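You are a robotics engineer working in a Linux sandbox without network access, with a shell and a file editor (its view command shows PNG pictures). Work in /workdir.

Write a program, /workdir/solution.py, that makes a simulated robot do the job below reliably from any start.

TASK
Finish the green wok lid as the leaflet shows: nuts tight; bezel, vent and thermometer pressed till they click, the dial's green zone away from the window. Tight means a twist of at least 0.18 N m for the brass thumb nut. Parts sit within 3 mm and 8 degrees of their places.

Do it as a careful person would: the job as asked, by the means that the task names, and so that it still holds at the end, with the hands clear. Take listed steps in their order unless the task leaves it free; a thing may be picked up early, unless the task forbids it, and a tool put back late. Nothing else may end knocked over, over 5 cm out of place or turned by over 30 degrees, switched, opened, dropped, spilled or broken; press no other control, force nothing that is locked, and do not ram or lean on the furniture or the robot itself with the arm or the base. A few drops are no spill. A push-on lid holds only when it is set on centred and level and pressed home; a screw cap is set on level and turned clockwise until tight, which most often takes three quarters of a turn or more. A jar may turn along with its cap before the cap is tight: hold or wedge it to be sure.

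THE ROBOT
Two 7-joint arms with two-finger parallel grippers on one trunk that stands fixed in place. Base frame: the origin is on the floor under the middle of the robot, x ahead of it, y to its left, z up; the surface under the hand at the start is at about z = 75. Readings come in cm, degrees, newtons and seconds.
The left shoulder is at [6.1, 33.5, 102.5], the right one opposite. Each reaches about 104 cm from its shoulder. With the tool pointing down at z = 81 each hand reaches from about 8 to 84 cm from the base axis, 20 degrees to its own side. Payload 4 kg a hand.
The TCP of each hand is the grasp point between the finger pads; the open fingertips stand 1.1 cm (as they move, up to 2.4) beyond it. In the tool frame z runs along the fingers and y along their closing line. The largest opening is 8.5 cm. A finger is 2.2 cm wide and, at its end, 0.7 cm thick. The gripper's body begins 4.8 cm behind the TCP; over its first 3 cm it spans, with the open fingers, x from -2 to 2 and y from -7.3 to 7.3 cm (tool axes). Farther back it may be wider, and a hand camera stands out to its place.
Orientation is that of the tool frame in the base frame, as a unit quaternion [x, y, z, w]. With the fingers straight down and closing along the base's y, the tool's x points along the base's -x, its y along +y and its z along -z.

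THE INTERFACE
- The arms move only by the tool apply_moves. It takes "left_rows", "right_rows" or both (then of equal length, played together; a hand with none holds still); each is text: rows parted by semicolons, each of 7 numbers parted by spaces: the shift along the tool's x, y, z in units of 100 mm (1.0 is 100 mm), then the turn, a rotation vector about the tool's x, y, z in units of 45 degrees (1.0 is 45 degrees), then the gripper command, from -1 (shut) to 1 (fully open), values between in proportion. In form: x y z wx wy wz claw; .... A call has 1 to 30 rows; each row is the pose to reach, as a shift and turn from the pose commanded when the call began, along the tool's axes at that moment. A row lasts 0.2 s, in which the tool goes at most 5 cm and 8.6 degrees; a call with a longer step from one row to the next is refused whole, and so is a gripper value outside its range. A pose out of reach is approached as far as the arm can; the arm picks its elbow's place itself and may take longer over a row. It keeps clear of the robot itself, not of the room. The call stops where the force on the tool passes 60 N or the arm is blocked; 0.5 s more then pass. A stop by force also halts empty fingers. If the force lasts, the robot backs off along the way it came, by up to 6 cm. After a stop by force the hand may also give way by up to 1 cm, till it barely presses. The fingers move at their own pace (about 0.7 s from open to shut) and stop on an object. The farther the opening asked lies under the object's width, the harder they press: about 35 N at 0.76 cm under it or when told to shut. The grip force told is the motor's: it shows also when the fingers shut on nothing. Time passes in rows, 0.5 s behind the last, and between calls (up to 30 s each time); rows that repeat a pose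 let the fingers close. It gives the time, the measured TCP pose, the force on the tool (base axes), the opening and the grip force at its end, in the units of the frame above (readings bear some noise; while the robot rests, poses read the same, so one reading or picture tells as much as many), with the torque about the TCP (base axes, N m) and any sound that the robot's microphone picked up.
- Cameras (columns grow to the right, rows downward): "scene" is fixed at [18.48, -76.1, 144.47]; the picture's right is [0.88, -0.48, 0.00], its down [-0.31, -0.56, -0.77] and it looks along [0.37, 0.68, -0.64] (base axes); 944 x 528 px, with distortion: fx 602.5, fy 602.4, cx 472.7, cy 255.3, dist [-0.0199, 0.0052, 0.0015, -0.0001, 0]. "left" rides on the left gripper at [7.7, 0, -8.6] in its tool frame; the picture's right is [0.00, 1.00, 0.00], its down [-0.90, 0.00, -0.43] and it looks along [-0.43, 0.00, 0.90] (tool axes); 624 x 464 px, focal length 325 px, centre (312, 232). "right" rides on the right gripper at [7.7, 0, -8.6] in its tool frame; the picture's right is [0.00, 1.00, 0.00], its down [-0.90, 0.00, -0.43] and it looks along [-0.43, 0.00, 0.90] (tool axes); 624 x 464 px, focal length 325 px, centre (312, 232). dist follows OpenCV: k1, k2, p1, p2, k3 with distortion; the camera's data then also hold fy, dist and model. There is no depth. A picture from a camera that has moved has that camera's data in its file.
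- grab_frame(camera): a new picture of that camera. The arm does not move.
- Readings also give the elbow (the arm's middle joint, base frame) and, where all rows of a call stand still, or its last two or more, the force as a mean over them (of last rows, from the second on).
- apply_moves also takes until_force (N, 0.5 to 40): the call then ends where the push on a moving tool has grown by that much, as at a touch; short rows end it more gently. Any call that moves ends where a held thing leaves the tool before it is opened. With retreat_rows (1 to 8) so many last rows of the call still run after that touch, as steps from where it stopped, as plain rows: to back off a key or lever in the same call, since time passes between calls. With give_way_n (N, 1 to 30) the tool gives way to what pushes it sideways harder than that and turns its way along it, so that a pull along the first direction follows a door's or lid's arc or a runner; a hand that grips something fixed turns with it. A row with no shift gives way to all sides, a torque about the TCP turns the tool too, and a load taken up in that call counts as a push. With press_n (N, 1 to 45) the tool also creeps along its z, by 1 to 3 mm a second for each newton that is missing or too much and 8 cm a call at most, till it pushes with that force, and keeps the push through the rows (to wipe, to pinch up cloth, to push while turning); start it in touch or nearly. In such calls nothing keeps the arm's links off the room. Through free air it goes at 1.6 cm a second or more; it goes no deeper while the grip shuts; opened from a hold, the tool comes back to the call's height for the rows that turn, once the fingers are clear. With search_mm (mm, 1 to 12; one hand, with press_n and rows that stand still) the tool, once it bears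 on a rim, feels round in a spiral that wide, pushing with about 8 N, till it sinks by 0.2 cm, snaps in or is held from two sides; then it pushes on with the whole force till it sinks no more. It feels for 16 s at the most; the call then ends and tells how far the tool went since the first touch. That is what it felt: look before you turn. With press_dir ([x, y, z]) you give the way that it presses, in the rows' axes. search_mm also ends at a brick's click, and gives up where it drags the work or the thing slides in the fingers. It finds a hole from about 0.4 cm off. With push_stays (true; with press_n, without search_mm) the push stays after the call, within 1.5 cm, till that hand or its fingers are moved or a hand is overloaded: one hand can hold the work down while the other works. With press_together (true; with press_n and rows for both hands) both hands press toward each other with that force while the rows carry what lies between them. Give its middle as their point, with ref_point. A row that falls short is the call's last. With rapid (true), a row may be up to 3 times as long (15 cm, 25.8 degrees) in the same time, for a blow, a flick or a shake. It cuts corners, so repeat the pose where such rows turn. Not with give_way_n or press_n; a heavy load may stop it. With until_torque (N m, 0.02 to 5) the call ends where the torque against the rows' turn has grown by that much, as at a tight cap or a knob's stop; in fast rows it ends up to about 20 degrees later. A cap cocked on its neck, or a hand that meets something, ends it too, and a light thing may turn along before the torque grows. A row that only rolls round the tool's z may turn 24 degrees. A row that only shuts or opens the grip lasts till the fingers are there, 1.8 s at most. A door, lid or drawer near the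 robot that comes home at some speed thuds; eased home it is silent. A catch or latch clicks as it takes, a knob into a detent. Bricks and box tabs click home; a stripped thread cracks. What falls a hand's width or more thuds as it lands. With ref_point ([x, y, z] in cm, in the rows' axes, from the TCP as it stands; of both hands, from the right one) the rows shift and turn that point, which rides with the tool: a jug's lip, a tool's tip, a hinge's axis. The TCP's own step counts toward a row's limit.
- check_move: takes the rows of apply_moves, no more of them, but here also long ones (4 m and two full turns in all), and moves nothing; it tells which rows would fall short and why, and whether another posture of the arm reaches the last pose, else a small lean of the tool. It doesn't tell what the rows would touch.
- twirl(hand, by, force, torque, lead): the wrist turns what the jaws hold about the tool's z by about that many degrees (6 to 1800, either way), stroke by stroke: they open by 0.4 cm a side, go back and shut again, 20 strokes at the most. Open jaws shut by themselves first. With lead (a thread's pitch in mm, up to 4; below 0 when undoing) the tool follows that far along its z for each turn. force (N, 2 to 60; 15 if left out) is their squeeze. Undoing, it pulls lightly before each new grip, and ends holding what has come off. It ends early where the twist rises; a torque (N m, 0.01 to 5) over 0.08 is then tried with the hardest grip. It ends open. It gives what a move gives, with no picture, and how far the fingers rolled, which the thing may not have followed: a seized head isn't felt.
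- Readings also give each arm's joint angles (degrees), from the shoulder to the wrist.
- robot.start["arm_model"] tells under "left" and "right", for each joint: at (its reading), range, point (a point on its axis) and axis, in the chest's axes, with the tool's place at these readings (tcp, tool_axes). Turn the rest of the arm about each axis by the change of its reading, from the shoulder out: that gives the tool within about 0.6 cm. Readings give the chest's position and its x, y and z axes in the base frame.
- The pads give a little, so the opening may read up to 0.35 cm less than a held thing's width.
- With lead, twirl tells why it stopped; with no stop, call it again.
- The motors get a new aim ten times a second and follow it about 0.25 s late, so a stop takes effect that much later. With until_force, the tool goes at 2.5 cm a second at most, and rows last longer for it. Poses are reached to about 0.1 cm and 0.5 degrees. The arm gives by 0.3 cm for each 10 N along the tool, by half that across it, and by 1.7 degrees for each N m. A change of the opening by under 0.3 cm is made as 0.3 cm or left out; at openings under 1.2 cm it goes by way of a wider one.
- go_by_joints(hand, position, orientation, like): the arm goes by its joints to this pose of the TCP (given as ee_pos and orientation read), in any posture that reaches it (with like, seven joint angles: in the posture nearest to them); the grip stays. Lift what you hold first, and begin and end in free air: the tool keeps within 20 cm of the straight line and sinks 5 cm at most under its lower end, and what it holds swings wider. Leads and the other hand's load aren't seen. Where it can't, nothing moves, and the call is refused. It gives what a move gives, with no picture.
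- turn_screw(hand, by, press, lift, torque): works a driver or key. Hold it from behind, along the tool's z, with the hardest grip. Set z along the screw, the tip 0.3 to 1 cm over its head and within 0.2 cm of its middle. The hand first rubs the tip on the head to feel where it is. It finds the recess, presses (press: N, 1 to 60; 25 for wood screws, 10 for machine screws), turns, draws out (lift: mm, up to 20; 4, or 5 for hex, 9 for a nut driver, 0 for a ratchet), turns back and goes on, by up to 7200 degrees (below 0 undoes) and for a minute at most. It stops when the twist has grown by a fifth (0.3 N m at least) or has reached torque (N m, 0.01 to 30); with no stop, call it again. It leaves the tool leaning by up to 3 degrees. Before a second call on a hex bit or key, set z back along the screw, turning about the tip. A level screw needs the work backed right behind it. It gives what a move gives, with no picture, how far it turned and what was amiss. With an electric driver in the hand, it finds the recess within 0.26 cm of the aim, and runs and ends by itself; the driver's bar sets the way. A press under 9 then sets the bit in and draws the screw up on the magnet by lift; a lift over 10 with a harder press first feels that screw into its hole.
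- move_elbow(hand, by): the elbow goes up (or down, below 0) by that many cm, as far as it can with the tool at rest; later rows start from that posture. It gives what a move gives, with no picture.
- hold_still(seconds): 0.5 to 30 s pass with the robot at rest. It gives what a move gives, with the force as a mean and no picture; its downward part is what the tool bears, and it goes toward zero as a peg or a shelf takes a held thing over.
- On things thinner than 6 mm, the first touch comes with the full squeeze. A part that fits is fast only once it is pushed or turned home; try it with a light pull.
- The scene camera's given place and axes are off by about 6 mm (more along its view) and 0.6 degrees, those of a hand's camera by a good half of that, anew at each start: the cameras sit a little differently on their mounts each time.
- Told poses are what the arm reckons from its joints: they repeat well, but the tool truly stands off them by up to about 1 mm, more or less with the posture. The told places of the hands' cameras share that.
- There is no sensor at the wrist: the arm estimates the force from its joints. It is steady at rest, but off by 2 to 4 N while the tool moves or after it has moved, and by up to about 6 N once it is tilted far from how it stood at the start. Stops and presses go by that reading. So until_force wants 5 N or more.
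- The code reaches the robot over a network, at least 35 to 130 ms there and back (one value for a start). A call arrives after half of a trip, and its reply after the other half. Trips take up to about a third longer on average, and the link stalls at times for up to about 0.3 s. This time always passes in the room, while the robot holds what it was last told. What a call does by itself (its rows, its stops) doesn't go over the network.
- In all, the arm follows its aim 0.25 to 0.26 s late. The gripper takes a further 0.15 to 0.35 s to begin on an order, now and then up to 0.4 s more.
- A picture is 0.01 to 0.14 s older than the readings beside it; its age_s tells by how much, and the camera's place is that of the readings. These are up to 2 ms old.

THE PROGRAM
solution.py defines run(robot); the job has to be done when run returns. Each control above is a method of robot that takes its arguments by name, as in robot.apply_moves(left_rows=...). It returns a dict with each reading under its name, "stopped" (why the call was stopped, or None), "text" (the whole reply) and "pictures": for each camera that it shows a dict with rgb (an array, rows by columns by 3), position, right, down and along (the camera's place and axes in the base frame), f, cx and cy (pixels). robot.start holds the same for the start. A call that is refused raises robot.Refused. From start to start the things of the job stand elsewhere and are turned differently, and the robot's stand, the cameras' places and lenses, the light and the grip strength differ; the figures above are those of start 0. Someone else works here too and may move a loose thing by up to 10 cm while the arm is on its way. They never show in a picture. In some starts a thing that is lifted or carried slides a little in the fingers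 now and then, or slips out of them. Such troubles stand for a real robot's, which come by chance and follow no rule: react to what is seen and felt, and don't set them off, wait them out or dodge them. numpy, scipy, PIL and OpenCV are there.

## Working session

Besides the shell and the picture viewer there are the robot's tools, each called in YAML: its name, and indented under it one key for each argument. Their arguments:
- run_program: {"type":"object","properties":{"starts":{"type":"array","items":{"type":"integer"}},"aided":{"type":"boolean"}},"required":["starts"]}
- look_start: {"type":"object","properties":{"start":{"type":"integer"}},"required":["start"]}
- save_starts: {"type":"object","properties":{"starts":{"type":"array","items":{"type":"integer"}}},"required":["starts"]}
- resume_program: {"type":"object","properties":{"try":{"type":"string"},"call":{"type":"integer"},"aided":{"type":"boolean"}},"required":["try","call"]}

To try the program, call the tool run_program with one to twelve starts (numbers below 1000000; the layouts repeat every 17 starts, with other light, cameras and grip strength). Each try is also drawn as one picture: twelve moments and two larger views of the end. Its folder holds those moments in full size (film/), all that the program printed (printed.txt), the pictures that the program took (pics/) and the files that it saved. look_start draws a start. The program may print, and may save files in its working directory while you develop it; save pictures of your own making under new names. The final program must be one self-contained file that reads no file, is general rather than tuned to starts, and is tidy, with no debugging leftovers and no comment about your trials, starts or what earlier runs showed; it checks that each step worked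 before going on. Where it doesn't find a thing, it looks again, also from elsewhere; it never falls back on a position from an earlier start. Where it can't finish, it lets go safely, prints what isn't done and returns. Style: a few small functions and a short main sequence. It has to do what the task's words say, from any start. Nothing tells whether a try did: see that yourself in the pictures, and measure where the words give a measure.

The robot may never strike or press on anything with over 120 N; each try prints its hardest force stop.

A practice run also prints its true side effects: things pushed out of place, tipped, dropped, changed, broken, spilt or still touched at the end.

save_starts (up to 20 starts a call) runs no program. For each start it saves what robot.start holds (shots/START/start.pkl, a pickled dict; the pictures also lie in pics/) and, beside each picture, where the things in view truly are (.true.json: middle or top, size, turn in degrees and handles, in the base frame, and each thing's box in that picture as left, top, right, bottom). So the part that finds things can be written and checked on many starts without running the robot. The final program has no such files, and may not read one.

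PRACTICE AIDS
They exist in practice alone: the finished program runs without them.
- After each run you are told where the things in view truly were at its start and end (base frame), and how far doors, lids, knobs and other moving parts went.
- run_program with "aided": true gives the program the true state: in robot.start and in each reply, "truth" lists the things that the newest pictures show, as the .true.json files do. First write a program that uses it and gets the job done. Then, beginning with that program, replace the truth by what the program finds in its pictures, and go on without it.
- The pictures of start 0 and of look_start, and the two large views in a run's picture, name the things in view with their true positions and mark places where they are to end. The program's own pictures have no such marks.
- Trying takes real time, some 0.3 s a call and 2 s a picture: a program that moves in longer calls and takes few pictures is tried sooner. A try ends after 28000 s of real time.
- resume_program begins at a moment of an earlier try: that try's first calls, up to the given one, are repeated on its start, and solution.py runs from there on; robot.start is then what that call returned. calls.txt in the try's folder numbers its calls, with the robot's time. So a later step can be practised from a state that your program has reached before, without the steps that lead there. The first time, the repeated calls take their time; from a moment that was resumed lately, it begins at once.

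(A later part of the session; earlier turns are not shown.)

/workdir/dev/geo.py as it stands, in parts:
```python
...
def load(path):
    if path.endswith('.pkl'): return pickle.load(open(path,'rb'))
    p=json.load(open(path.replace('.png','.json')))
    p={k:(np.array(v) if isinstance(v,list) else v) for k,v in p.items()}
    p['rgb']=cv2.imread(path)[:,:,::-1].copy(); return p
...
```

run_program:
  starts: [68,69,70,72,73,75,77,78,79,81,82,84]
  aided: true

```text
start 68: the program ran to its end; ended at 2097 s after 762 calls; force stops 0; side effects: none; picture: runs/017_start68/film.png
truly, at the start (base frame, cm): green wok lid middle [67.8, -6.0, 80.5], turned -88.0 degrees; orange window seal middle [57.8, 23.8, 77.0], turned -87.0 degrees; window pane middle [65.9, 23.3, 77.0], turned -90.0 degrees; heat shield middle [75.8, -31.5, 76.3], turned -90.0 degrees; beech lid bar middle [62.8, -36.2, 75.8], turned 125.0 degrees; white heat washer middle [52.8, -27.4, 75.4], turned 1.0 degrees; black lid post middle [42.7, -25.4, 76.4], turned 10.0 degrees; white heat washer middle [49.8, -3.5, 75.4], turned -142.0 degrees; black lid post middle [47.7, -43.6, 76.4], turned 78.0 degrees; window bezel middle [63.9, 33.5, 75.6], turned 136.0 degrees; black vent grommet middle [86.7, 28.9, 75.7], turned 127.0 degrees; red steam valve middle [60.6, 7.8, 76.0], turned 119.0 degrees; lid thermometer middle [45.1, 8.2, 76.8], turned -43.0 degrees; brass thumb nut middle [53.6, -39.9, 75.7], turned 85.0 degrees; brass thumb nut middle [70.3, -24.7, 75.7], turned 132.0 degrees; eye nut middle [56.3, 44.4, 77.0], turned -90.0 degrees
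truly, at the end (base frame, cm): green wok lid middle [66.6, -6.0, 80.5], turned -89.0 degrees; heat shield middle [66.6, -6.1, 80.4], turned -89.0 degrees; beech lid bar middle [66.5, -6.0, 84.2], turned -89.0 degrees; black lid post middle [66.7, -11.2, 82.0], turned 36.0 degrees; black vent grommet middle [72.3, -1.9, 79.7], turned 118.0 degrees; red steam valve middle [72.3, -1.9, 80.6], turned 71.0 degrees; lid thermometer middle [72.3, -9.5, 78.9], turned -88.0 degrees; brass thumb nut middle [66.7, -11.2, 85.6], turned -11.0 degrees; brass thumb nut middle [66.5, -0.8, 85.6], turned 106.0 degrees; eye nut middle [56.3, 58.0, 77.0], turned -90.0 degrees; eye nut middle [56.3, 44.4, 77.0], turned -90.0 degrees; black grip end middle [63.3, 51.2, 76.5], turned -90.0 degrees; beech grip end middle [63.3, 58.0, 76.5], turned -90.0 degrees; green grip end middle [63.3, 44.4, 76.5], turned -90.0 degrees; beech long grip middle [70.8, 51.2, 78.1], turned -90.0 degrees; black long grip middle [70.8, 58.0, 78.1], turned -90.0 degrees
pane: the pane was let fall for the test
bezel: the bezel was let fall for the test
thermometer: the thermometer is not where it was
valve: the valve was let fall for the test
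washer: the washer was let fall for the test
washer: the washer was let fall for the test
post: the post was let fall for the test
post: the post was let fall for the test
bar: the bar was let fall for the test
nut: the nut was let fall for the test
nut: the nut has left the fingers
nut: the right arm did not get through: it fell short
nut: the right arm did not get through: it fell short
nut: the right arm did not get through: it fell short
The lid is finished.

start 69: the program ran to its end; ended at 1825 s after 579 calls; force stops 0; side effects: none; picture: runs/017_start69/film.png
truly, at the start (base frame, cm): green wok lid middle [60.4, -10.0, 80.5], turned -89.0 degrees; orange window seal middle [53.4, 17.9, 77.0], turned -91.0 degrees; window pane middle [60.2, 18.4, 77.0], turned -96.0 degrees; heat shield middle [70.8, -36.5, 76.3], turned -90.0 degrees; beech lid bar middle [61.7, -33.9, 75.8], turned -81.0 degrees; white heat washer middle [86.3, -39.9, 75.4], turned 138.0 degrees; black lid post middle [46.1, -42.8, 76.4], turned -68.0 degrees; white heat washer middle [41.4, -24.1, 75.4], turned 15.0 degrees; black lid post middle [55.1, -42.7, 76.4], turned -56.0 degrees; window bezel middle [85.2, 13.5, 75.6], turned -19.0 degrees; black vent grommet middle [51.8, 11.4, 76.5], turned -84.0 degrees; red steam valve middle [66.9, 14.8, 76.8], turned 87.0 degrees; lid thermometer middle [41.9, 24.3, 76.8], turned -144.0 degrees; brass thumb nut middle [51.1, -31.0, 75.7], turned 172.0 degrees; brass thumb nut middle [71.9, -47.9, 75.7], turned 104.0 degrees; eye nut middle [51.3, 39.4, 77.0], turned -90.0 degrees
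truly, at the end (base frame, cm): green wok lid middle [60.6, -9.7, 80.5], turned -89.0 degrees; window pane middle [54.9, -9.9, 80.2], turned -109.0 degrees; beech lid bar middle [61.7, -33.9, 75.8], turned -81.0 degrees; black lid post middle [46.1, -42.8, 76.4], turned -68.0 degrees; black lid post middle [41.0, 2.4, 76.4], turned 12.0 degrees; brass thumb nut middle [51.1, -31.0, 75.7], turned 172.0 degrees; brass thumb nut middle [71.9, -47.9, 75.7], turned 104.0 degrees; black long grip middle [65.8, 53.0, 78.1], turned -90.0 degrees; beech long grip middle [65.8, 46.2, 78.1], turned -90.0 degrees
pane: the pane was let fall for the test
bezel: the bezel was let fall for the test
bezel: the bezel is not where it seemed to be
bezel: the bezel is not to be seen
bezel: the bezel is not to be seen
bezel: the bezel is not to be seen
bezel: the bezel is not to be seen
FAILED bezel
washer: the washer has left the fingers
shield: the shield was let fall for the test
FAILED post
Not done: post, post, bar, nut, nut

start 70: the program ran to its end; ended at 1922 s after 607 calls; force stops 0; side effects: none; picture: runs/017_start70/film.png
truly, at the start (base frame, cm): green wok lid middle [67.2, 2.7, 80.5], turned -85.0 degrees; orange window seal middle [58.1, 33.3, 77.0], turned -90.0 degrees; window pane middle [65.7, 33.7, 77.0], turned -94.0 degrees; heat shield middle [75.8, -21.5, 76.3], turned -90.0 degrees; beech lid bar middle [64.7, -17.3, 75.8], turned -1.0 degrees; white heat washer middle [61.7, -30.9, 75.4], turned -173.0 degrees; black lid post middle [51.9, -34.5, 76.4], turned 35.0 degrees; white heat washer middle [74.8, -36.9, 75.4], turned 40.0 degrees; black lid post middle [59.4, -37.7, 76.4], turned -51.0 degrees; window bezel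 middle [77.2, 24.0, 76.2], turned 93.0 degrees; black vent grommet middle [47.4, 1.3, 75.7], turned -5.0 degrees; red steam valve middle [59.8, 42.6, 76.0], turned 88.0 degrees; lid thermometer middle [62.4, 26.9, 77.6], turned -167.0 degrees; brass thumb nut middle [81.7, -29.3, 75.7], turned 92.0 degrees; brass thumb nut middle [42.6, -23.8, 75.7], turned 68.0 degrees
truly, at the end (base frame, cm): green wok lid middle [66.8, 2.6, 80.5], turned -86.0 degrees; window pane middle [61.3, 2.2, 80.2], turned -122.0 degrees; heat shield middle [66.8, 2.6, 80.4], turned -87.0 degrees; beech lid bar middle [66.8, 2.6, 84.2], turned -87.0 degrees; black lid post middle [67.1, -2.6, 82.0], turned 79.0 degrees; black lid post middle [66.5, 7.8, 82.0], turned -3.0 degrees; window bezel middle [61.2, 2.3, 80.2], turned 95.0 degrees; black vent grommet middle [72.3, 7.0, 79.7], turned 9.0 degrees; red steam valve middle [72.3, 7.0, 80.6], turned 50.0 degrees; lid thermometer middle [38.9, -4.1, 77.0], turned -108.0 degrees; brass thumb nut middle [67.1, -2.6, 85.6], turned 90.0 degrees; brass thumb nut middle [66.5, 7.8, 85.6], turned 63.0 degrees; eye nut middle [56.3, 54.4, 77.0], turned -90.0 degrees; eye nut middle [56.3, 61.2, 77.0], turned -90.0 degrees; eye nut middle [56.3, 68.0, 77.0], turned -90.0 degrees; green grip end middle [63.3, 54.4, 76.5], turned -90.0 degrees
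seal: the seal was let fall for the test
bezel: the bezel was let fall for the test
thermometer: the thermometer was let fall for the test
thermometer: the thermometer is not where it seemed to be
thermometer: the thermometer is not to be seen
thermometer: the thermometer is not to be seen
thermometer: the thermometer is not to be seen
thermometer: the thermometer is not to be seen
FAILED thermometer
shield: the shield was let fall for the test
post: the post was let fall for the test
post: the post was let fall for the test
bar: the bar was let fall for the test
nut: the nut was let fall for the test
nut: the nut was let fall for the test
The lid is finished.

start 72: the program ran to its end; ended at 1689 s after 606 calls; force stops 0; side effects: none; picture: runs/017_start72/film.png
truly, at the start (base frame, cm): green wok lid middle [66.2, 1.5, 80.5], turned -84.0 degrees; orange window seal middle [58.8, 28.6, 77.0], turned -92.0 degrees; window pane middle [66.1, 28.4, 77.0], turned -96.0 degrees; heat shield middle [75.8, -26.5, 76.3], turned -90.0 degrees; beech lid bar middle [73.2, -39.1, 75.8], turned 156.0 degrees; white heat washer middle [67.5, -17.2, 75.4], turned 138.0 degrees; black lid post middle [43.5, -5.8, 76.4], turned -14.0 degrees; white heat washer middle [51.4, -20.8, 75.4], turned -126.0 degrees; black lid post middle [60.2, -22.2, 76.4], turned 50.0 degrees; window bezel middle [76.4, 24.7, 76.4], turned -94.0 degrees; black vent grommet middle [65.7, 36.4, 75.7], turned 120.0 degrees; red steam valve middle [58.0, 34.0, 76.0], turned -85.0 degrees; lid thermometer middle [83.1, 33.0, 76.8], turned -65.0 degrees; brass thumb nut middle [51.1, -41.4, 75.7], turned 142.0 degrees; brass thumb nut middle [54.0, -34.6, 75.7],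 turned 37.0 degrees
truly, at the end (base frame, cm): green wok lid middle [66.3, 1.5, 80.5], turned -85.0 degrees; window pane middle [60.7, 1.1, 80.2], turned -131.0 degrees; heat shield middle [66.3, 1.5, 80.4], turned 95.0 degrees; beech lid bar middle [66.3, 1.5, 84.2], turned -85.0 degrees; black lid post middle [65.8, 6.7, 82.0], turned 12.0 degrees; black lid post middle [66.7, -3.7, 82.0], turned 61.0 degrees; window bezel middle [60.7, 1.0, 80.2], turned -116.0 degrees; black vent grommet middle [71.7, 6.0, 79.7], turned 85.0 degrees; red steam valve middle [71.7, 6.0, 80.6], turned -112.0 degrees; lid thermometer middle [72.2, -1.6, 78.9], turned -85.0 degrees; brass thumb nut middle [66.7, -3.7, 85.6], turned 109.0 degrees; brass thumb nut middle [65.8, 6.7, 85.6], turned 57.0 degrees; eye nut middle [56.3, 56.2, 77.0], turned -90.0 degrees; eye nut middle [56.3, 49.4, 77.0], turned -90.0 degrees; black grip end middle [63.3, 56.2, 76.5], turned -90.0 degrees; green grip end middle [63.3, 49.4, 76.5], turned -90.0 degrees
seal: the seal was let fall for the test
pane: the pane has left the fingers
pane: the fingers did not get the pane
valve: the valve was let fall for the test
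shield: the shield was let fall for the test
post: the post was let fall for the test
bar: the bar was let fall for the test
nut: the nut was let fall for the test
nut: the left arm did not get through: it fell short
The lid is finished.

start 73: the program ran to its end; ended at 1742 s after 712 calls; force stops 0; side effects: none; picture: runs/017_start73/film.png
truly, at the start (base frame, cm): green wok lid middle [65.9, 7.3, 80.5], turned -92.0 degrees; orange window seal middle [58.1, 38.3, 77.0], turned -90.0 degrees; window pane middle [65.9, 38.3, 77.0], turned -90.0 degrees; heat shield middle [75.8, -16.5, 76.3], turned -90.0 degrees; beech lid bar middle [64.8, -17.9, 75.8], turned -90.0 degrees; white heat washer middle [49.7, -15.8, 75.4], turned 165.0 degrees; black lid post middle [48.0, 16.5, 76.4], turned -155.0 degrees; white heat washer middle [54.9, -20.0, 75.4], turned 71.0 degrees; black lid post middle [47.0, -4.6, 76.4], turned -10.0 degrees; window bezel middle [88.8, 40.2, 75.6], turned 168.0 degrees; black vent grommet middle [46.9, 24.1, 75.7], turned -114.0 degrees; red steam valve middle [51.0, 41.7, 76.0], turned -82.0 degrees; lid thermometer middle [75.3, 33.4, 77.6], turned 177.0 degrees; brass thumb nut middle [38.6, -25.2, 75.7], turned -132.0 degrees; brass thumb nut middle [62.8, -32.1, 75.7], turned -178.0 degrees; eye nut middle [56.3, 59.4, 77.0], turned -90.0 degrees
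truly, at the end (base frame, cm): green wok lid middle [66.0, 7.3, 80.5], turned -92.0 degrees; window pane middle [60.4, 7.5, 80.2], turned -123.0 degrees; heat shield middle [65.9, 7.3, 80.4], turned -92.0 degrees; beech lid bar middle [65.9, 7.2, 84.2], turned -92.0 degrees; black lid post middle [66.2, 12.5, 82.0], turned 2.0 degrees; window bezel middle [60.4, 7.5, 80.2], turned -116.0 degrees; black vent grommet middle [71.9, 11.1, 79.7], turned -122.0 degrees; red steam valve middle [71.9, 11.1, 80.6], turned -124.0 degrees; brass thumb nut middle [38.6, -25.2, 75.7], turned -132.0 degrees; brass thumb nut middle [62.8, -32.1, 75.7], turned -178.0 degrees; eye nut middle [56.3, 66.2, 77.0], turned -90.0 degrees; green grip end middle [63.3, 59.4, 76.5], turned -90.0 degrees; eye nut middle [56.3, 73.0, 77.0], turned -90.0 degrees; black grip end middle [63.3, 66.2, 76.5], turned -90.0 degrees; green long grip middle [70.8, 59.4, 78.1], turned -90.0 degrees; beech grip end middle [63.3, 73.0, 76.5], turned -90.0 degrees
bezel: the bezel was let fall for the test
grommet: the grommet was let fall for the test
grommet: the hand does not get at the grommet
grommet: the hand does not get at the grommet
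grommet: the hand does not get at the grommet
grommet: the hand does not get at the grommet
grommet: the hand does not get at the grommet
grommet: the hand does not get at the grommet
grommet: the hand does not get at the grommet
grommet: the hand does not get at the grommet
grommet: the hand does not get at the grommet
grommet: the hand does not get at the grommet
grommet: the hand does not get at the grommet
FAILED grommet
washer: the washer was let fall for the test
post: the post was let fall for the test
post: the post was let fall for the test
nut: the left arm did not get through: it fell short
nut: the left arm did not get through: it fell short
nut: the left arm did not get through: it fell short
nut: the left arm did not get through: it fell short
nut: the left arm did not get through: it fell short
nut: the left arm did not get through: it fell short
FAILED nut
Not done: nut, nut

start 75: the program ran to its end; ended at 2551 s after 847 calls; force stops 0; side effects: none; picture: runs/017_start75/film.png
truly, at the start (base frame, cm): green wok lid middle [49.2, 0.8, 80.5], turned 92.0 degrees; orange window seal middle [58.1, 33.3, 77.0], turned -90.0 degrees; window pane middle [65.1, 33.1, 77.0], turned -96.0 degrees; heat shield middle [75.3, -21.4, 76.3], turned -91.0 degrees; beech lid bar middle [68.1, -19.6, 75.8], turned -93.0 degrees; white heat washer middle [54.9, -23.9, 75.4], turned -49.0 degrees; black lid post middle [58.6, -34.4, 76.4], turned 71.0 degrees; white heat washer middle [82.6, -26.3, 75.4], turned 77.0 degrees; black lid post middle [76.0, 3.0, 76.4], turned -25.0 degrees; window bezel middle [77.7, 29.7, 76.2], turned 145.0 degrees; black vent grommet middle [61.8, 41.1, 75.7], turned 67.0 degrees; red steam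 valve middle [77.2, 19.8, 76.0], turned 32.0 degrees; lid thermometer middle [68.7, 8.7, 76.8], turned -66.0 degrees; brass thumb nut middle [62.9, -23.3, 75.7], turned 74.0 degrees; brass thumb nut middle [66.5, -1.8, 75.7], turned 78.0 degrees
truly, at the end (base frame, cm): green wok lid middle [49.0, 0.8, 80.5], turned 91.0 degrees; lid thermometer middle [41.0, -21.1, 77.0], turned -89.0 degrees; eye nut middle [56.3, 54.4, 77.0], turned -90.0 degrees; eye nut middle [56.3, 68.0, 77.0], turned -90.0 degrees; green grip end middle [63.3, 54.4, 76.5], turned -90.0 degrees; black grip end middle [63.3, 61.2, 76.5], turned -90.0 degrees; beech grip end middle [63.3, 68.0, 76.5], turned -90.0 degrees; green long grip middle [70.8, 54.4, 78.1], turned -90.0 degrees; beech long grip middle [70.8, 61.2, 78.1], turned -90.0 degrees; black long grip middle [70.8, 68.0, 78.1], turned -90.0 degrees
seal: the seal was let fall for the test
pane: the pane was let fall for the test
bezel: the bezel was let fall for the test
bezel: the hand does not get at the bezel
bezel: the hand does not get at the bezel
bezel: the hand does not get at the bezel
bezel: the hand does not get at the bezel
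bezel: the hand does not get at the bezel
bezel: the hand does not get at the bezel
bezel: the hand does not get at the bezel
bezel: the hand does not get at the bezel
bezel: the hand does not get at the bezel
bezel: the hand does not get at the bezel
bezel: the hand does not get at the bezel
FAILED bezel
thermometer: the thermometer was let fall for the test
thermometer: the thermometer is not where it seemed to be
thermometer: the thermometer is not to be seen
thermometer: the thermometer is not to be seen
thermometer: the thermometer is not to be seen
thermometer: the thermometer is not to be seen
FAILED thermometer
grommet: the grommet is not where it was
washer: the washer was let fall for the test
post: the post was let fall for the test
bar: the bar was let fall for the test
nut: the nut was let fall for the test
nut: the nut was let fall for the test
The lid is finished.

start 77: the program ran to its end; ended at 1751 s after 663 calls; force stops 0; side effects: none; picture: runs/017_start77/film.png
truly, at the start (base frame, cm): green wok lid middle [62.3, -6.2, 80.5], turned -94.0 degrees; orange window seal middle [53.1, 23.3, 77.0], turned -90.0 degrees; window pane middle [60.9, 23.3, 77.0], turned -90.0 degrees; heat shield middle [70.8, -31.5, 76.3], turned -90.0 degrees; beech lid bar middle [63.8, -30.5, 75.8], turned -106.0 degrees; white heat washer middle [54.4, -42.1, 75.4], turned 39.0 degrees; black lid post middle [41.5, -1.8, 76.4], turned -133.0 degrees; white heat washer middle [52.8, -26.4, 75.4], turned -10.0 degrees; black lid post middle [36.6, -13.1, 76.4], turned 112.0 degrees; window bezel middle [74.3, 22.9, 76.1], turned -69.0 degrees; black vent grommet middle [45.5, 12.3, 75.7], turned -155.0 degrees; red steam valve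 middle [55.6, 29.7, 76.0], turned 135.0 degrees; lid thermometer middle [73.9, 13.7, 76.8], turned -57.0 degrees; brass thumb nut middle [47.2, -28.2, 75.7], turned 57.0 degrees; brass thumb nut middle [59.3, -43.8, 75.7], turned -72.0 degrees; eye nut middle [51.3, 44.4, 77.0], turned -90.0 degrees
truly, at the end (base frame, cm): green wok lid middle [62.4, -6.2, 80.5], turned -94.0 degrees; heat shield middle [70.8, -31.5, 76.3], turned -90.0 degrees; beech lid bar middle [63.8, -30.5, 75.8], turned -106.0 degrees; black lid post middle [36.6, -13.1, 76.4], turned 112.0 degrees; black vent grommet middle [68.5, -2.6, 79.7], turned -76.0 degrees; red steam valve middle [68.5, -2.6, 80.6], turned -119.0 degrees; lid thermometer middle [67.8, -10.2, 78.9], turned -93.0 degrees; brass thumb nut middle [47.2, -28.2, 75.7], turned 57.0 degrees; brass thumb nut middle [59.3, -43.8, 75.7], turned -72.0 degrees; eye nut middle [51.3, 58.0, 77.0], turned -90.0 degrees; eye nut middle [51.3, 44.4, 77.0], turned -90.0 degrees; black grip end middle [58.3, 51.2, 76.5], turned -90.0 degrees; beech grip end middle [58.3, 58.0, 76.5], turned -90.0 degrees; green grip end middle [58.3, 44.4, 76.5], turned -90.0 degrees; beech long grip middle [65.8, 51.2, 78.1], turned -90.0 degrees; black long grip middle [65.8, 58.0, 78.1], turned -90.0 degrees
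seal: the seal was let fall for the test
bezel: the bezel was let fall for the test
bezel: the hand does not get at the bezel
bezel: the hand does not get at the bezel
bezel: the hand does not get at the bezel
bezel: the hand does not get at the bezel
bezel: the hand does not get at the bezel
bezel: the hand does not get at the bezel
bezel: the hand does not get at the bezel
bezel: the hand does not get at the bezel
bezel: the hand does not get at the bezel
bezel: the hand does not get at the bezel
bezel: the hand does not get at the bezel
FAILED bezel
grommet: the grommet was let fall for the test
valve: the valve was let fall for the test
valve: the valve is not where it seemed to be
washer: the washer was let fall for the test
washer: the washer is not to be seen
washer: the right arm did not get through: it fell short
washer: the washer is not to be seen
washer: the right arm did not get through: it fell short
washer: the right arm did not get through: it fell short
washer: the washer is not to be seen
washer: the right arm did not get through: it fell short
washer: the right arm did not get through: it fell short
FAILED washer
Not done: washer, shield, post, post, bar, nut, nut

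start 78: the program ran to its end; ended at 2864 s after 904 calls; force stops 0; side effects: none; picture: runs/017_start78/film.png
truly, at the start (base frame, cm): green wok lid middle [60.8, -12.0, 80.5], turned 180.0 degrees; orange window seal middle [53.4, 17.8, 77.0], turned -81.0 degrees; window pane middle [61.6, 17.9, 77.0], turned -100.0 degrees; heat shield middle [70.8, -36.5, 76.3], turned -90.0 degrees; beech lid bar middle [60.5, -45.0, 75.8], turned 113.0 degrees; white heat washer middle [45.9, -34.2, 75.4], turned -69.0 degrees; black lid post middle [41.9, -40.7, 76.4], turned -42.0 degrees; white heat washer middle [31.0, -26.5, 75.4], turned -2.0 degrees; black lid post middle [53.6, -30.8, 76.4], turned -72.0 degrees; window bezel middle [72.3, 10.5, 76.3], turned 66.0 degrees; black vent grommet middle [42.9, 1.7, 75.7], turned -157.0 degrees; red steam valve middle [46.0, 19.4, 76.0], turned 107.0 degrees; lid thermometer middle [80.2, 24.7, 76.8], turned -128.0 degrees; brass thumb nut middle [41.8, -23.9, 75.7], turned -163.0 degrees; brass thumb nut middle [40.8, -47.5, 75.7], turned -73.0 degrees; eye nut middle [51.3, 39.4, 77.0], turned -90.0 degrees
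truly, at the end (base frame, cm): green wok lid middle [61.1, -11.8, 80.5], turned 178.0 degrees; window pane middle [61.3, -6.3, 80.2], turned -119.0 degrees; heat shield middle [61.2, -11.8, 80.4], turned -2.0 degrees; beech lid bar middle [61.1, -11.8, 84.2], turned 178.0 degrees; black lid post middle [56.0, -11.6, 82.0], turned -4.0 degrees; black lid post middle [66.3, -12.0, 82.0], turned -51.0 degrees; window bezel middle [61.3, -6.2, 80.2], turned 43.0 degrees; black vent grommet middle [64.9, -17.7, 79.8], turned 164.0 degrees; red steam valve middle [59.0, -17.5, 80.5], turned -131.0 degrees; lid thermometer middle [38.4, 10.8, 77.0], turned 56.0 degrees; brass thumb nut middle [55.9, -11.5, 85.6], turned 179.0 degrees; brass thumb nut middle [66.3, -12.0, 85.6], turned -71.0 degrees
pane: the pane was let fall for the test
pane: the pane is not on its place
bezel: the bezel is not where it was
thermometer: the thermometer was let fall for the test
thermometer: the thermometer is not where it seemed to be
thermometer: the thermometer is not to be seen
thermometer: the thermometer is not to be seen
thermometer: the thermometer is not to be seen
thermometer: the thermometer is not to be seen
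FAILED thermometer
grommet: the grommet was let fall for the test
grommet: the hand does not get at the grommet
grommet: the hand does not get at the grommet
grommet: the hand does not get at the grommet
grommet: the hand does not get at the grommet
grommet: the hand does not get at the grommet
grommet: the hand does not get at the grommet
grommet: the hand does not get at the grommet
grommet: the hand does not get at the grommet
grommet: the hand does not get at the grommet
grommet: the hand does not get at the grommet
grommet: the hand does not get at the grommet
FAILED grommet
valve: the valve was let fall for the test
valve: the valve is not where it seemed to be
valve: the valve is not to be seen
valve: the valve is not where it seemed to be
valve: the valve is not where it seemed to be
valve: the valve is not to be seen
FAILED valve
shield: the shield was let fall for the test
nut: the nut was let fall for the test
The lid is finished.

start 79: the program ran to its end; ended at 1282 s after 423 calls; force stops 0; side effects: none; picture: runs/017_start79/film.png
truly, at the start (base frame, cm): green wok lid middle [62.5, -7.5, 80.5], turned -89.0 degrees; orange window seal middle [53.1, 23.3, 77.0], turned -90.0 degrees; window pane middle [60.9, 23.3, 77.0], turned -90.0 degrees; heat shield middle [70.8, -31.5, 76.3], turned -90.0 degrees; beech lid bar middle [61.8, -43.0, 75.8], turned 54.0 degrees; white heat washer middle [48.4, -34.5, 75.4], turned -97.0 degrees; black lid post middle [58.7, -26.1, 76.4], turned -44.0 degrees; white heat washer middle [30.4, -22.6, 75.4], turned 35.0 degrees; black lid post middle [58.3, -32.6, 76.4], turned 112.0 degrees; window bezel middle [81.3, 17.4, 75.6], turned -11.0 degrees; black vent grommet middle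 [80.7, 29.7, 75.7], turned 92.0 degrees; red steam valve middle [52.7, 11.5, 76.0], turned -71.0 degrees; lid thermometer middle [40.4, 14.7, 76.8], turned -69.0 degrees; brass thumb nut middle [37.2, -6.5, 75.7], turned 32.0 degrees; brass thumb nut middle [39.2, -14.7, 75.7], turned 44.0 degrees
truly, at the end (base frame, cm): green wok lid middle [62.7, -6.9, 80.5], turned -90.0 degrees; window pane middle [57.2, -7.0, 80.2], turned -130.0 degrees; heat shield middle [62.7, -6.9, 80.4], turned -90.0 degrees; beech lid bar middle [62.7, -6.8, 84.2], turned 90.0 degrees; black lid post middle [62.7, -1.7, 82.0], turned -22.0 degrees; black lid post middle [62.8, -12.1, 82.0], turned 129.0 degrees; window bezel middle [57.1, -6.9, 80.2], turned -41.0 degrees; black vent grommet middle [68.5, -2.8, 79.7], turned 63.0 degrees; red steam valve middle [68.5, -2.8, 80.6], turned -95.0 degrees; lid thermometer middle [68.3, -10.4, 79.0], turned -90.0 degrees; brass thumb nut middle [62.7, -1.7, 85.6], turned 23.0 degrees; eye nut middle [51.3, 51.2, 77.0], turned -90.0 degrees; eye nut middle [51.3, 58.0, 77.0], turned -90.0 degrees; eye nut middle [51.3, 44.4, 77.0], turned -90.0 degrees; black grip end middle [58.3, 51.2, 76.5], turned -90.0 degrees; beech grip end middle [58.3, 58.0, 76.5], turned -90.0 degrees
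pane: the pane was let fall for the test
bezel: the bezel was let fall for the test
valve: the valve was let fall for the test
valve: the valve has left the fingers
washer: the washer was let fall for the test
The lid is finished.

start 81: the program ran to its end; ended at 1814 s after 671 calls; force stops 0; side effects: none; picture: runs/017_start81/film.png
truly, at the start (base frame, cm): green wok lid middle [60.3, -6.0, 80.5], turned -90.0 degrees; orange window seal middle [53.1, 23.3, 77.0], turned -90.0 degrees; window pane middle [60.9, 23.3, 77.0], turned -90.0 degrees; heat shield middle [70.8, -31.5, 76.3], turned -90.0 degrees; beech lid bar middle [62.0, -34.9, 75.8], turned -107.0 degrees; white heat washer middle [52.2, -33.3, 75.4], turned -151.0 degrees; black lid post middle [38.8, -4.1, 76.4], turned -93.0 degrees; white heat washer middle [76.7, -24.1, 75.4], turned 136.0 degrees; black lid post middle [54.1, -45.6, 76.4], turned 175.0 degrees; window bezel middle [46.9, 14.7, 76.1], turned -103.0 degrees; black vent grommet middle [58.7, 10.5, 76.1], turned 174.0 degrees; red steam valve middle [58.4, 17.8, 76.8], turned -136.0 degrees; lid thermometer middle [38.2, 14.6, 76.8], turned -64.0 degrees; brass thumb nut middle [41.7, -23.5, 75.7], turned 179.0 degrees; brass thumb nut middle [55.1, -26.5, 75.7], turned -124.0 degrees
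truly, at the end (base frame, cm): green wok lid middle [60.4, -5.9, 80.5], turned -90.0 degrees; window pane middle [54.8, -6.0, 80.2], turned -119.0 degrees; heat shield middle [70.8, -31.5, 76.3], turned -90.0 degrees; beech lid bar middle [62.0, -34.9, 75.8], turned -107.0 degrees; white heat washer middle [60.4, -0.7, 79.9], turned -123.0 degrees; black lid post middle [38.8, -4.1, 76.4], turned -93.0 degrees; white heat washer middle [60.4, -10.8, 85.9], turned 130.0 degrees; black lid post middle [54.1, -45.6, 76.4], turned 175.0 degrees; window bezel middle [54.7, -5.9, 80.3], turned -131.0 degrees; black vent grommet middle [66.2, -1.9, 79.7], turned 67.0 degrees; red steam valve middle [66.2, -1.9, 80.6], turned 122.0 degrees; lid thermometer middle [66.0, -9.5, 79.0], turned -89.0 degrees; brass thumb nut middle [41.7, -23.5, 75.7], turned 179.0 degrees; brass thumb nut middle [55.1, -26.5, 75.7], turned -124.0 degrees; eye nut middle [51.3, 58.0, 77.0], turned -90.0 degrees; eye nut middle [51.3, 44.4, 77.0], turned -90.0 degrees
seal: the seal was let fall for the test
bezel: the bezel was let fall for the test
bezel: the hand does not get at the bezel
bezel: the hand does not get at the bezel
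bezel: the hand does not get at the bezel
bezel: the hand does not get at the bezel
bezel: the hand does not get at the bezel
bezel: the hand does not get at the bezel
bezel: the hand does not get at the bezel
bezel: the hand does not get at the bezel
bezel: the hand does not get at the bezel
bezel: the hand does not get at the bezel
bezel: the hand does not get at the bezel
FAILED bezel
thermometer: the thermometer was let fall for the test
grommet: the grommet was let fall for the test
washer: the washer was let fall for the test
washer: the washer is not to be seen
washer: the washer is not where it seemed to be
washer: the washer is not where it seemed to be
washer: the washer is not to be seen
washer: the washer is not where it seemed to be
FAILED washer
Not done: washer, shield, post, post, bar, nut, nut

start 82: the program ran to its end; ended at 1599 s after 533 calls; force stops 0; side effects: none; picture: runs/017_start82/film.png
truly, at the start (base frame, cm): green wok lid middle [65.3, -6.0, 80.5], turned -90.0 degrees; orange window seal middle [58.1, 23.3, 77.0], turned -90.0 degrees; window pane middle [65.9, 23.3, 77.0], turned -90.0 degrees; heat shield middle [75.8, -31.5, 76.3], turned -90.0 degrees; beech lid bar middle [64.9, -36.0, 75.8], turned -78.0 degrees; white heat washer middle [52.2, -27.8, 75.4], turned 70.0 degrees; black lid post middle [57.4, -28.2, 76.4], turned -88.0 degrees; white heat washer middle [44.6, -41.7, 75.4], turned 112.0 degrees; black lid post middle [46.9, -12.7, 76.4], turned 74.0 degrees; window bezel middle [73.6, 27.6, 76.3], turned -165.0 degrees; black vent grommet middle [70.6, 12.5, 76.5], turned -92.0 degrees; red steam valve middle [48.2, 2.1, 76.0], turned -54.0 degrees; lid thermometer middle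 [47.0, 28.9, 76.8], turned -122.0 degrees; brass thumb nut middle [85.1, -38.6, 75.7], turned 75.0 degrees; brass thumb nut middle [54.3, -36.4, 75.7], turned 166.0 degrees; eye nut middle [56.3, 44.4, 77.0], turned -90.0 degrees
truly, at the end (base frame, cm): green wok lid middle [65.2, -6.2, 80.5], turned -91.0 degrees; window pane middle [59.6, -6.1, 80.2], turned -123.0 degrees; heat shield middle [65.1, -6.2, 80.4], turned -91.0 degrees; beech lid bar middle [65.2, -6.2, 84.2], turned -92.0 degrees; black lid post middle [65.1, -11.4, 82.0], turned -78.0 degrees; black lid post middle [65.3, -1.0, 82.0], turned 74.0 degrees; window bezel middle [39.9, 18.1, 78.0], turned -89.0 degrees; black vent grommet middle [71.1, -2.3, 79.7], turned -128.0 degrees; red steam valve middle [71.1, -2.3, 80.6], turned -76.0 degrees; lid thermometer middle [70.7, -9.9, 78.9], turned -92.0 degrees; brass thumb nut middle [65.1, -11.4, 85.6], turned 90.0 degrees; brass thumb nut middle [65.3, -1.0, 85.6], turned 168.0 degrees; eye nut middle [56.3, 51.2, 77.0], turned -90.0 degrees; eye nut middle [56.3, 58.0, 77.0], turned -90.0 degrees; eye nut middle [56.3, 44.4, 77.0], turned -90.0 degrees; black grip end middle [63.3, 51.2, 76.5], turned -90.0 degrees
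seal: the seal was let fall for the test
pane: the pane was let fall for the test
bezel: the bezel was let fall for the test
bezel: the bezel is not where it seemed to be
bezel: the bezel is not to be seen
bezel: the bezel is not to be seen
bezel: the bezel is not to be seen
bezel: the bezel is not to be seen
FAILED bezel
thermometer: the thermometer was let fall for the test
nut: the nut was let fall for the test
The lid is finished.

start 84: the program ran to its end; ended at 3224 s after 1174 calls; force stops 0; side effects: none; picture: runs/017_start84/film.png
truly, at the start (base frame, cm): green wok lid middle [60.6, -1.3, 80.5], turned -95.0 degrees; orange window seal middle [53.1, 28.3, 77.0], turned -90.0 degrees; window pane middle [60.6, 28.9, 77.0], turned -94.0 degrees; heat shield middle [70.8, -26.5, 76.3], turned -90.0 degrees; beech lid bar middle [62.1, -26.5, 75.8], turned -81.0 degrees; white heat washer middle [37.1, -25.5, 75.4], turned -112.0 degrees; black lid post middle [49.8, -37.6, 76.4], turned 127.0 degrees; white heat washer middle [53.0, -25.0, 75.4], turned -142.0 degrees; black lid post middle [61.9, -40.9, 76.4], turned -89.0 degrees; window bezel middle [40.8, 31.1, 75.6], turned 15.0 degrees; black vent grommet middle [58.3, 19.0, 76.5], turned 142.0 degrees; red steam valve middle [60.5, 37.1, 76.0], turned -180.0 degrees; lid thermometer middle [83.6, 18.7, 76.8], turned -114.0 degrees; brass thumb nut middle [75.9, -22.1, 75.7], turned -131.0 degrees; brass thumb nut middle [40.3, -2.8, 75.7], turned 119.0 degrees; eye nut middle [51.3, 49.4, 77.0], turned -90.0 degrees
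truly, at the end (base frame, cm): green wok lid middle [60.8, -1.3, 80.5], turned -94.0 degrees; orange window seal middle [55.3, -0.9, 79.7], turned -120.0 degrees; window pane middle [55.3, -1.0, 80.2], turned -118.0 degrees; heat shield middle [60.9, -1.4, 80.4], turned -94.0 degrees; beech lid bar middle [62.1, -26.5, 75.8], turned -81.0 degrees; black lid post middle [49.8, -37.6, 76.4], turned 127.0 degrees; black lid post middle [61.9, -40.9, 76.4], turned -89.0 degrees; window bezel middle [66.9, -1.6, 80.1], turned -5.0 degrees; black vent grommet middle [55.1, -4.8, 80.2], turned 137.0 degrees; red steam valve middle [55.1, -4.8, 81.2], turned 73.0 degrees; lid thermometer middle [78.4, 7.7, 77.0], turned -22.0 degrees; brass thumb nut middle [75.9, -22.1, 75.7], turned -131.0 degrees; brass thumb nut middle [40.3, -2.8, 75.7], turned 119.0 degrees; eye nut middle [51.3, 56.2, 77.0], turned -90.0 degrees; eye nut middle [51.3, 63.0, 77.0], turned -90.0 degrees; black grip end middle [58.3, 56.2, 76.5], turned -90.0 degrees
bezel: the bezel was let fall for the test
bezel: the hand does not get at the bezel
bezel: the hand does not get at the bezel
FAILED bezel
thermometer: the thermometer was let fall for the test
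thermometer: the thermometer is not to be seen
thermometer: the thermometer is not to be seen
thermometer: the thermometer cannot be taken
thermometer: the thermometer is not to be seen
thermometer: the thermometer is not to be seen
FAILED thermometer
grommet: the grommet was let fall for the test
grommet: the hand does not get at the grommet
grommet: the hand does not get at the grommet
grommet: the hand does not get at the grommet
grommet: the hand does not get at the grommet
grommet: the hand does not get at the grommet
grommet: the hand does not get at the grommet
grommet: the hand does not get at the grommet
grommet: the hand does not get at the grommet
grommet: the lid is not where it was
grommet: the hand does not get at the grommet
grommet: the lid is not where it was
FAILED grommet
valve: the valve was let fall for the test
valve: the lid is not where it was
valve: the lid is not where it was
valve: the lid is not where it was
shield: the shield is not on its place
shield: the lid is not made out
shield: the lid is not made out
shield: the lid is not where it was
shield: the lid is not where it was
shield: the lid is not made out
shield: the lid is not where it was
shield: the lid is not where it was
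shield: the lid is not made out
shield: the lid is not where it was
shield: the lid is not made out
shield: the lid is not made out
FAILED shield
Not done: shield, post, post, bar, nut, nut
```

```bash
cd /workdir
./lgx 017_start77 "SETBACK bezel the hand" 14 0 190; echo; ./lgx 017_start77 "SETBACK bezel the hand" 14 0 190 2 | grep -v "^ #"; echo; ./lgx 017_start73 "SETBACK grommet the hand" 14 0 190
```

```text
 grommet 0.88 [41.56 -1.93 76.5 ] ax[-0. 0.] h-0.0 x
 grommet 0.86 [ 36.7 -13.1 76.49] ax[ 0. -0.] h0.0 x
 grommet 0.86 [ 36.67 -13.16 76.49] ax[0. 0.] h-0.0 x
 post 0.84 [45.38 12.31 74.99] ax[0.01 0. ] h-0.0 x
 post 0.81 [57.99 50.73 77.8 ] ax[-0. -0.] h-0.0 x
 shield 0.80 [ 86.72 -57.35 76.2 ] ax[-0. 0.] h0.1 x
 #103 t268 right=11 [57.19 -5.66 88.79] F [-1. -2. 1.] w8.52/0 | 
 #104 look right v37
 #105 t272 right=20 [53.21 -3.91 87.88] F [-1. -1. 1.] w8.52/0 | 
 #106 look right v38
lid met 0.56 [62.31 -6.2 75.01] ax[-0.01 0. ] h-93.7
in place? met 0.46 colour 0.71 [ 0.02 -0.09 0.56] ax[ 1.84 -9.67] h-0.0 36 [0.24 0.33 0.31 0.16 0.3 0.25 0.23 0.23]
lid met 0.56 [62.31 -6.2 75.01] ax[-0.02 0.01] h-93.7
in place? met 0.46 colour 0.71 [ 0.02 -0.09 0.56] ax[ 1.85 -9.68] h-0.0 36 [0.24 0.33 0.31 0.16 0.3 0.26 0.23 0.23]
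SETBACK bezel the hand does not get at the bezel

 post 0.87 [58.37 51.16 77.8 ] ax[ 0. -0.] h0.0 x
 post 0.85 [58.35 51.15 77.8 ] ax[ 0. -0.] h0.0 x
 grommet 0.84 [41.63 -1.83 76.5 ] ax[ 0. -0.] h0.0 x
 grommet 0.84 [ 36.68 -13.26 76.49] ax[-0. 0.] h0.0 x
 post 0.81 [45.28 12.25 75. ] ax[-0. -0.] h-0.0 x
 shield 0.80 [ 90.14 -57.57 76.2 ] ax[-0. 0.] h0.0 x
lid met 0.56 [62.31 -6.21 75.01] ax[-0.04 0.05] h-93.7
in place? met 0.46 colour 0.71 [ 0.02 -0.09 0.55] ax[ 1.84 -9.62] h-0.0 36 [0.25 0.32 0.33 0.16 0.3 0.26 0.23 0.24]
lid met 0.56 [62.31 -6.21 75.01] ax[-0.04 0.06] h-93.7
in place? met 0.46 colour 0.71 [ 0.02 -0.09 0.55] ax[ 1.82 -9.63] h-0.0 36 [0.24 0.32 0.33 0.16 0.3 0.26 0.23 0.23]
SETBACK bezel the hand does not get at the bezel

 grommet 0.98 [71.73 11.14 79.48] ax[0. 0.01] h-0.0 
 grommet 0.92 [46.96 -4.72 76.5 ] ax[0. 0.] h-0.0 x
 shield 0.89 [ 89.07 -43.19 75. ] ax[-0. 0.] h-0.1 x
 grommet 0.84 [ 90.78 -44.94 76.2 ] ax[33.53 46.47] h144.2 x
 grommet 0.82 [48. 16.48 76.49] ax[ 0. -0.] h0.0 x
 #156 t339 right=19 [70.72 7.17 87.18] F [2. 1. 0.] w8.53/0 | 
 #157 look right v53
 #158 t344 right=20 [53.77 -1.02 89.44] F [ 1. -1. 1.] w8.53/0 | 
 #159 t348 right=19 [67.99 11.91 87.17] F [1. 2. 1.] w8.53/0 | 
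 #160 look right v54
lid met 0.52 [65.9 7.19 75.03] ax[-0.17 0.31] h-92.1
in place? met 0.53 colour 0.65 [-0. -0.04 0.09] ax[ 1.03 -0.65] h0.0 36 [0.53 0.51 0.12 0.2 0.39 0.42 0.41 0.47]
lid met 0.52 [65.9 7.19 75.03] ax[-0.16 0.29] h-92.1
in place? met 0.53 colour 0.66 [-0. -0.04 0.09] ax[ 1.04 -0.66] h0.0 36 [0.53 0.52 0.12 0.2 0.39 0.41 0.43 0.47]
SETBACK grommet the hand does not get at the grommet
```

```bash
cd /workdir; cat > /tmp/ctx.py <<'E'
import sys,re
# ctx.py run pattern before after [nth] : log without the survey's weak finds and moves of the tour
run,pat,b,a=sys.argv[1],sys.argv[2],int(sys.argv[3]),int(sys.argv[4]); nth=int(sys.argv[5]) if len(sys.argv)>5 else 1
L=[l.rstrip() for l in open(f'/workdir/runs/{run}/log.txt') if not re.search(r' x$',l.rstrip()) and ' look ' not in l]
i=[k for k,l in enumerate(L) if re.search(pat,l)][nth-1]
for l in L[max(i-b,0):i+a+1]:
    l=re.sub(r"(left|right) joints allow.*?\]|apply |_rows| Tz \S+|press_dir=\[[^]]*\]|stops so far.*",'',l); l=re.sub(r'stopped in row \d+ \(\w+ hand\): the force on the tool changed.*','TOUCH',l)
    print(re.sub(' +',' ',l)[:230])
E
python3 /tmp/ctx.py 017_start73 "fell short" 4 1;  python3 /tmp/ctx.py 017_start68 "fell short" 4 1; python3 /tmp/ctx.py 017_start72 "fell short" 4 1; python3 /tmp/ctx.py 017_start77 "fell short" 6 1
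```

```text
DONE bar
===== fetch nut left cost 0.5 from [ 38.32 -25.32 75.01] ax[0. 0.] h-0.0 held [0. 0. 2.89] ax[-0. -0.] h-100.0 leans 0 0
 #586 t1438 right=20 [ 44.42 -53.38 98.14] F [2. 2. 1.] w3.80/0 q [ 20 47 92 95 -47 88 47] | 
 #587 t1444 left=26 [ 38.69 -19.13 89.69] F [ 2. -1. -3.] w3.48/0 q [ 35 64 -68 58 56 87 3] | left hand out of reach, approached as far as the arm can: row 21 (row 21: the arm would meet the other arm; short by 2.5 cm and 4.0 degr
SETBACK nut the left arm did not get through: it fell short
 #588 t1444 left=22 [ 38.7 -19.12 89.69] F [ 1. -2. -3.] w3.48/0 q [ 35 64 -68 58 56 87 3] | left hand out of reach, approached as far as the arm can: row 1 (row 1: the arm would meet the other arm; short by 0.4 cm and 0.0 degrees
scrutinised nut 1.26 [45.3 10.62 76.28] ax[-57.28 1.38] h-91.4 tilt 90 True
===== fetch nut right cost 70.6 from [45.3 10.62 76.28] ax[-57.28 1.38] h-91.4 held [-0.96 0. 2.6 ] ax[43.89 0. ] h-90.0 leans 40 50
 #650 t1625 left=16 [43.69 53.55 98.08] F [ 0. -2. -1.] w8.53/0 q [-50 23 -30 94 12 67 -11] | 
 #651 t1634 right=27 [42.91 8.48 89.3 ] F [-0. -0. 1.] w3.45/0 q [ 107 93 117 107 -88 78 -175] | right hand out of reach, approached as far as the arm can: row 23 (row 23: joint 7 at its end (1 is at the shoulder); short by 2.2 cm
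SETBACK nut the right arm did not get through: it fell short
 #652 t1640 right=24 [ 43.66 -53.47 97.91] F [-0. 1. 0.] w3.45/0 q [ 19 39 82 96 -39 80 40] | 
 #544 t1372 left=1 [ 39.74 -14.93 77.51] F [-4. -1. 0.] w3.49/0 q [ 30 74 -22 48 -15 83 -56] | 
 #545 t1373 left=3 [ 39.72 -14.93 81.33] F [-3. 0. 0.] w3.49/0 q [ 30 70 -22 48 -16 86 -58] | 
 #546 t1379 left=15 [ 37.05 -15.68 89.76] F [-1. -1. -0.] w8.51/0 q [ 48 30 -4 109 -46 14 -116] | 
 #547 t1381 left=15 [ 35.81 -16.13 89.69] F [-2. 1. 4.] w8.51/0 q [ 100 39 52 106 -41 25 -173] | left hand out of reach, approached as far as the arm can: row 6 (row 6: the arm would meet the robot's body; short by 0.2 cm and 7.0 
SETBACK nut the left arm did not get through: it fell short
 #548 t1386 left=21 [43.92 53.54 98.14] F [-0. 0. 1.] w8.51/0 q [ -8 21 29 95 -11 67 12] | 
 nut 1.54 [ 59.38 -43.87 75. ] ax[0. 0.] h0.0 sure
 nut 1.44 [ 47.18 -28.29 75. ] ax[0.01 0. ] h0.0 sure
 post 1.40 [ 36.59 -13.14 74.96] ax[0.01 0. ] h-0.0 sure
 post 1.40 [41.49 -1.83 74.96] ax[ 0.01 -0. ] h0.0 sure
 #535 t1438 right=10 [ 62.53 -12.23 89.26] F [-1. -1. 1.] w8.52/0 q [ 49 81 112 66 90 -112 -176] | right hand out of reach, approached as far as the arm can: row 8 (row 8: joint 7 at its end (1 is at the shoulder); short by 0.7 cm
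 #536 t1439 right=1 [ 62.58 -12.21 89.27] F [-1. -1. 1.] w8.52/0 q [ 49 80 110 66 92 -111 -176] | right hand out of reach, approached as far as the arm can: row 1 (row 1: joint 7 at its end (1 is at the shoulder); short by 1.0 cm 
SETBACK washer the right arm did not get through: it fell short
 #537 t1443 right=15 [ 43.99 -53.61 98.07] F [-1. -0. 0.] w8.52/0 q [ 19 56 103 96 125 -98 -124] | 
```

```bash
cd /workdir; python3 - <<'E'
import glob,re,numpy as np
np.set_printoptions(linewidth=200,suppress=True,precision=0)
for pat in('016','017'):
    Q=[]
    for f in sorted(glob.glob(f'runs/{pat}_start*/log.txt')):
        for l in open(f):
            m=re.search(r'(left|right)_rows=\d+ \[([^\]]*)\].* q \[([^\]]*)\]',l)
            if m:
                p=np.array(m[2].split(),float); q=np.array(m[3].split(),float)
                if abs(p[0]-44)<1.5 and abs(abs(p[1])-53.5)<1: Q.append(q)
    Q=np.array(Q); print(pat,len(Q)); print(np.percentile(Q,[0,5,25,50,75,95,100],axis=0))
E
grep -h "go_by" runs/017_start73/log.txt | cut -c1-250 | head -5; grep -h -o -E "row [0-9]+: [a-z][^;(]*" runs/01[567]*/log.txt | sed -E 's/row [0-9]+: //' | sort | uniq -c;  python3 /tmp/ctx.py 017_start73 "fell short" 3 2 2; python3 /tmp/ctx.py 017_start73 "fell short" 3 0 4; python3 - <<'E'
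import pickle
s=pickle.load(open('/workdir/runs/017_start73/start.pkl','rb'))
print(s['arm_model']['left']); print(s['arm_model']['right']['axis'])
E
```

```text
016 128
[[-59.  19. -44.  93. -11.  65. -18.]
 [-52.  20. -34.  93.  -6.  65. -13.]
 [-41.  20. -17.  94.   1.  66.  -6.]
 [-37.  21. -11.  94.   4.  66.  -4.]
 [-29.  21.  -1.  95.   7.  66.   0.]
 [-17.  24.  16.  95.  14.  67.   7.]
 [ -7.  26.  30.  96.  20.  68.  12.]]
017 557
[[ -73.   20.  -84.   92.  -52. -100. -126.]
 [ -65.   20.  -57.   93.  -10.   65.  -26.]
 [ -60.   21.  -46.   93.    4.   66.  -20.]
 [ -46.   23.  -24.   94.   10.   66.   -9.]
 [ -36.   29.  -11.   94.   21.   70.   -4.]
 [  18.   39.   80.   95.   28.   76.   10.]
 [  21.   58.  105.   97.  127.   93.   52.]]
  #1 t9 go_by hand=left like=[-28, 25, 0, 85, 0, 70, 0] [43.76 53.47 97.98] F [-1. -1. -3.] Tz 0.00 w8.53/0 q [-32  20  -5  94   2  66  -1] |  
  #2 t17 go_by hand=right like=[-28, 25, 0, 85, 0, 70, 0] [ 44.42 -53.4   97.95] F [1. 1. 0.] Tz -0.01 w8.53/0 q [-31  21  -4  93   2  66  -1] |  
  #589 t1448 go_by hand=left like=[-28, 25, 0, 85, 0, 70, 0] [43.75 53.55 98.06] F [ 1. -1. -3.] Tz -0.13 w3.48/0 q [-34  20  -7  94   2  66  -2] |  
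  #610 t1499 go_by hand=left like=[-28, 25, 0, 85, 0, 70, 0] [43.71 53.49 98.  ] F [ 0. -1. -3.] Tz -0.06 w3.48/0 q [-34  20  -8  94   3  66  -2] |  
  #631 t1552 go_by hand=left like=[-28, 25, 0, 85, 0, 70, 0] [43.69 53.46 98.  ] F [ 2. -1. -3.] Tz -0.14 w3.44/0 q [-32  20  -5  95   2  65  -1] |  
     20 joint 7 at its end 
     12 the arm would meet the other arm
      1 the arm would meet the robot's body
===== fetch nut left cost 0.5 from [ 38.34 -25.26 75.02] ax[0. 0.] h-0.0 held [0. 0. 2.54] ax[-0. 0.] h-60.0 leans 0 0
 #607 t1488 right=9 [ 44.32 -53.34 98.14] F [ 2. 1. -0.] w8.48/0 q [ 20 50 95 95 -49 91 49] | 
 #608 t1494 left=26 [ 38.75 -18.27 88.36] F [ 1. 2. -2.] w3.48/0 q [ 43 53 -33 61 27 73 -21] | left hand out of reach, approached as far as the arm can: row 21 (row 21: the arm would meet the other arm; short by 3.3 cm and 4.0 deg
SETBACK nut the left arm did not get through: it fell short
 #609 t1494 left=22 [ 38.77 -18.24 88.35] F [ 1. 2. -2.] w3.48/0 q [ 43 53 -33 61 27 73 -21] | left hand out of reach, approached as far as the arm can: row 1 (row 1: the arm would meet the other arm; short by 1.5 cm and 0.0 degre
 #610 t1499 go_by hand=left like=[-28, 25, 0, 85, 0, 70, 0] [43.71 53.49 98. ] F [ 0. -1. -3.] w3.48/0 q [-34 20 -8 94 3 66 -2] |
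===== fetch nut left cost 0.5 from [ 38.36 -25.31 75. ] ax[0. 0.] h-0.0 held [0. 0. 2.54] ax[-0. 0.] h-140.0 leans 0 0
 #649 t1595 right=10 [ 44.46 -53.47 98. ] F [ 2. 1. -0.] w8.53/0 q [ 20 51 96 96 -50 91 50] | 
 #650 t1601 left=28 [ 38.97 -16.92 88.68] F [-0. 2. -2.] w3.52/0 q [ 37 55 -46 64 37 76 44] | left hand out of reach, approached as far as the arm can: row 22 (row 22: the arm would meet the other arm; short by 1.6 cm and 3.0 degr
SETBACK nut the left arm did not get through: it fell short
{'at': [-27.74, 20.52, -49.72, 85.79, 15.71, 80.89, 157.34], 'range': [[-175.0, 175.0], [-126.0, 126.0], [-175.0, 175.0], [2.0, 145.0], [-175.0, 175.0], [-117.0, 117.0], [-175.0, 175.0]], 'point': [[6.0, 33.0, -12.84], [5.75, 33.48, 0.0], [11.98, 37.47, 19.7], [18.29, 40.33, 39.58], [37.08, 31.82, 36.47], [46.72, 27.77, 34.81], [46.74, 27.75, 18.06]], 'axis': [[0.0, 0.0, -1.0], [-0.4654, 0.8851, 0.0], [0.3102, 0.1631, 0.9366], [0.3316, 0.9047, -0.2674], [0.9113, -0.3805, -0.1572], [0.3853, 0.9228, 0.0], [0.0011, -0.0005, -1.0]], 'slides': [False, False, False, False, False, False, False], 'tcp': [46.75, 27.74, 3.86], 'tool_axes': [[-1.0, 0.0, -0.0011], [0.0, 1.0, -0.0005], [0.0011, -0.0005, -1.0]]}
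[[0.0, 0.0, 1.0], [-0.6697, 0.7427, 0.0], [-0.2065, -0.1862, -0.9606], [-0.6807, 0.7325, 0.0043], [-0.7276, -0.6768, 0.1117], [-0.6811, 0.7322, -0.0008], [0.0008, 0.0018, 1.0]]
```

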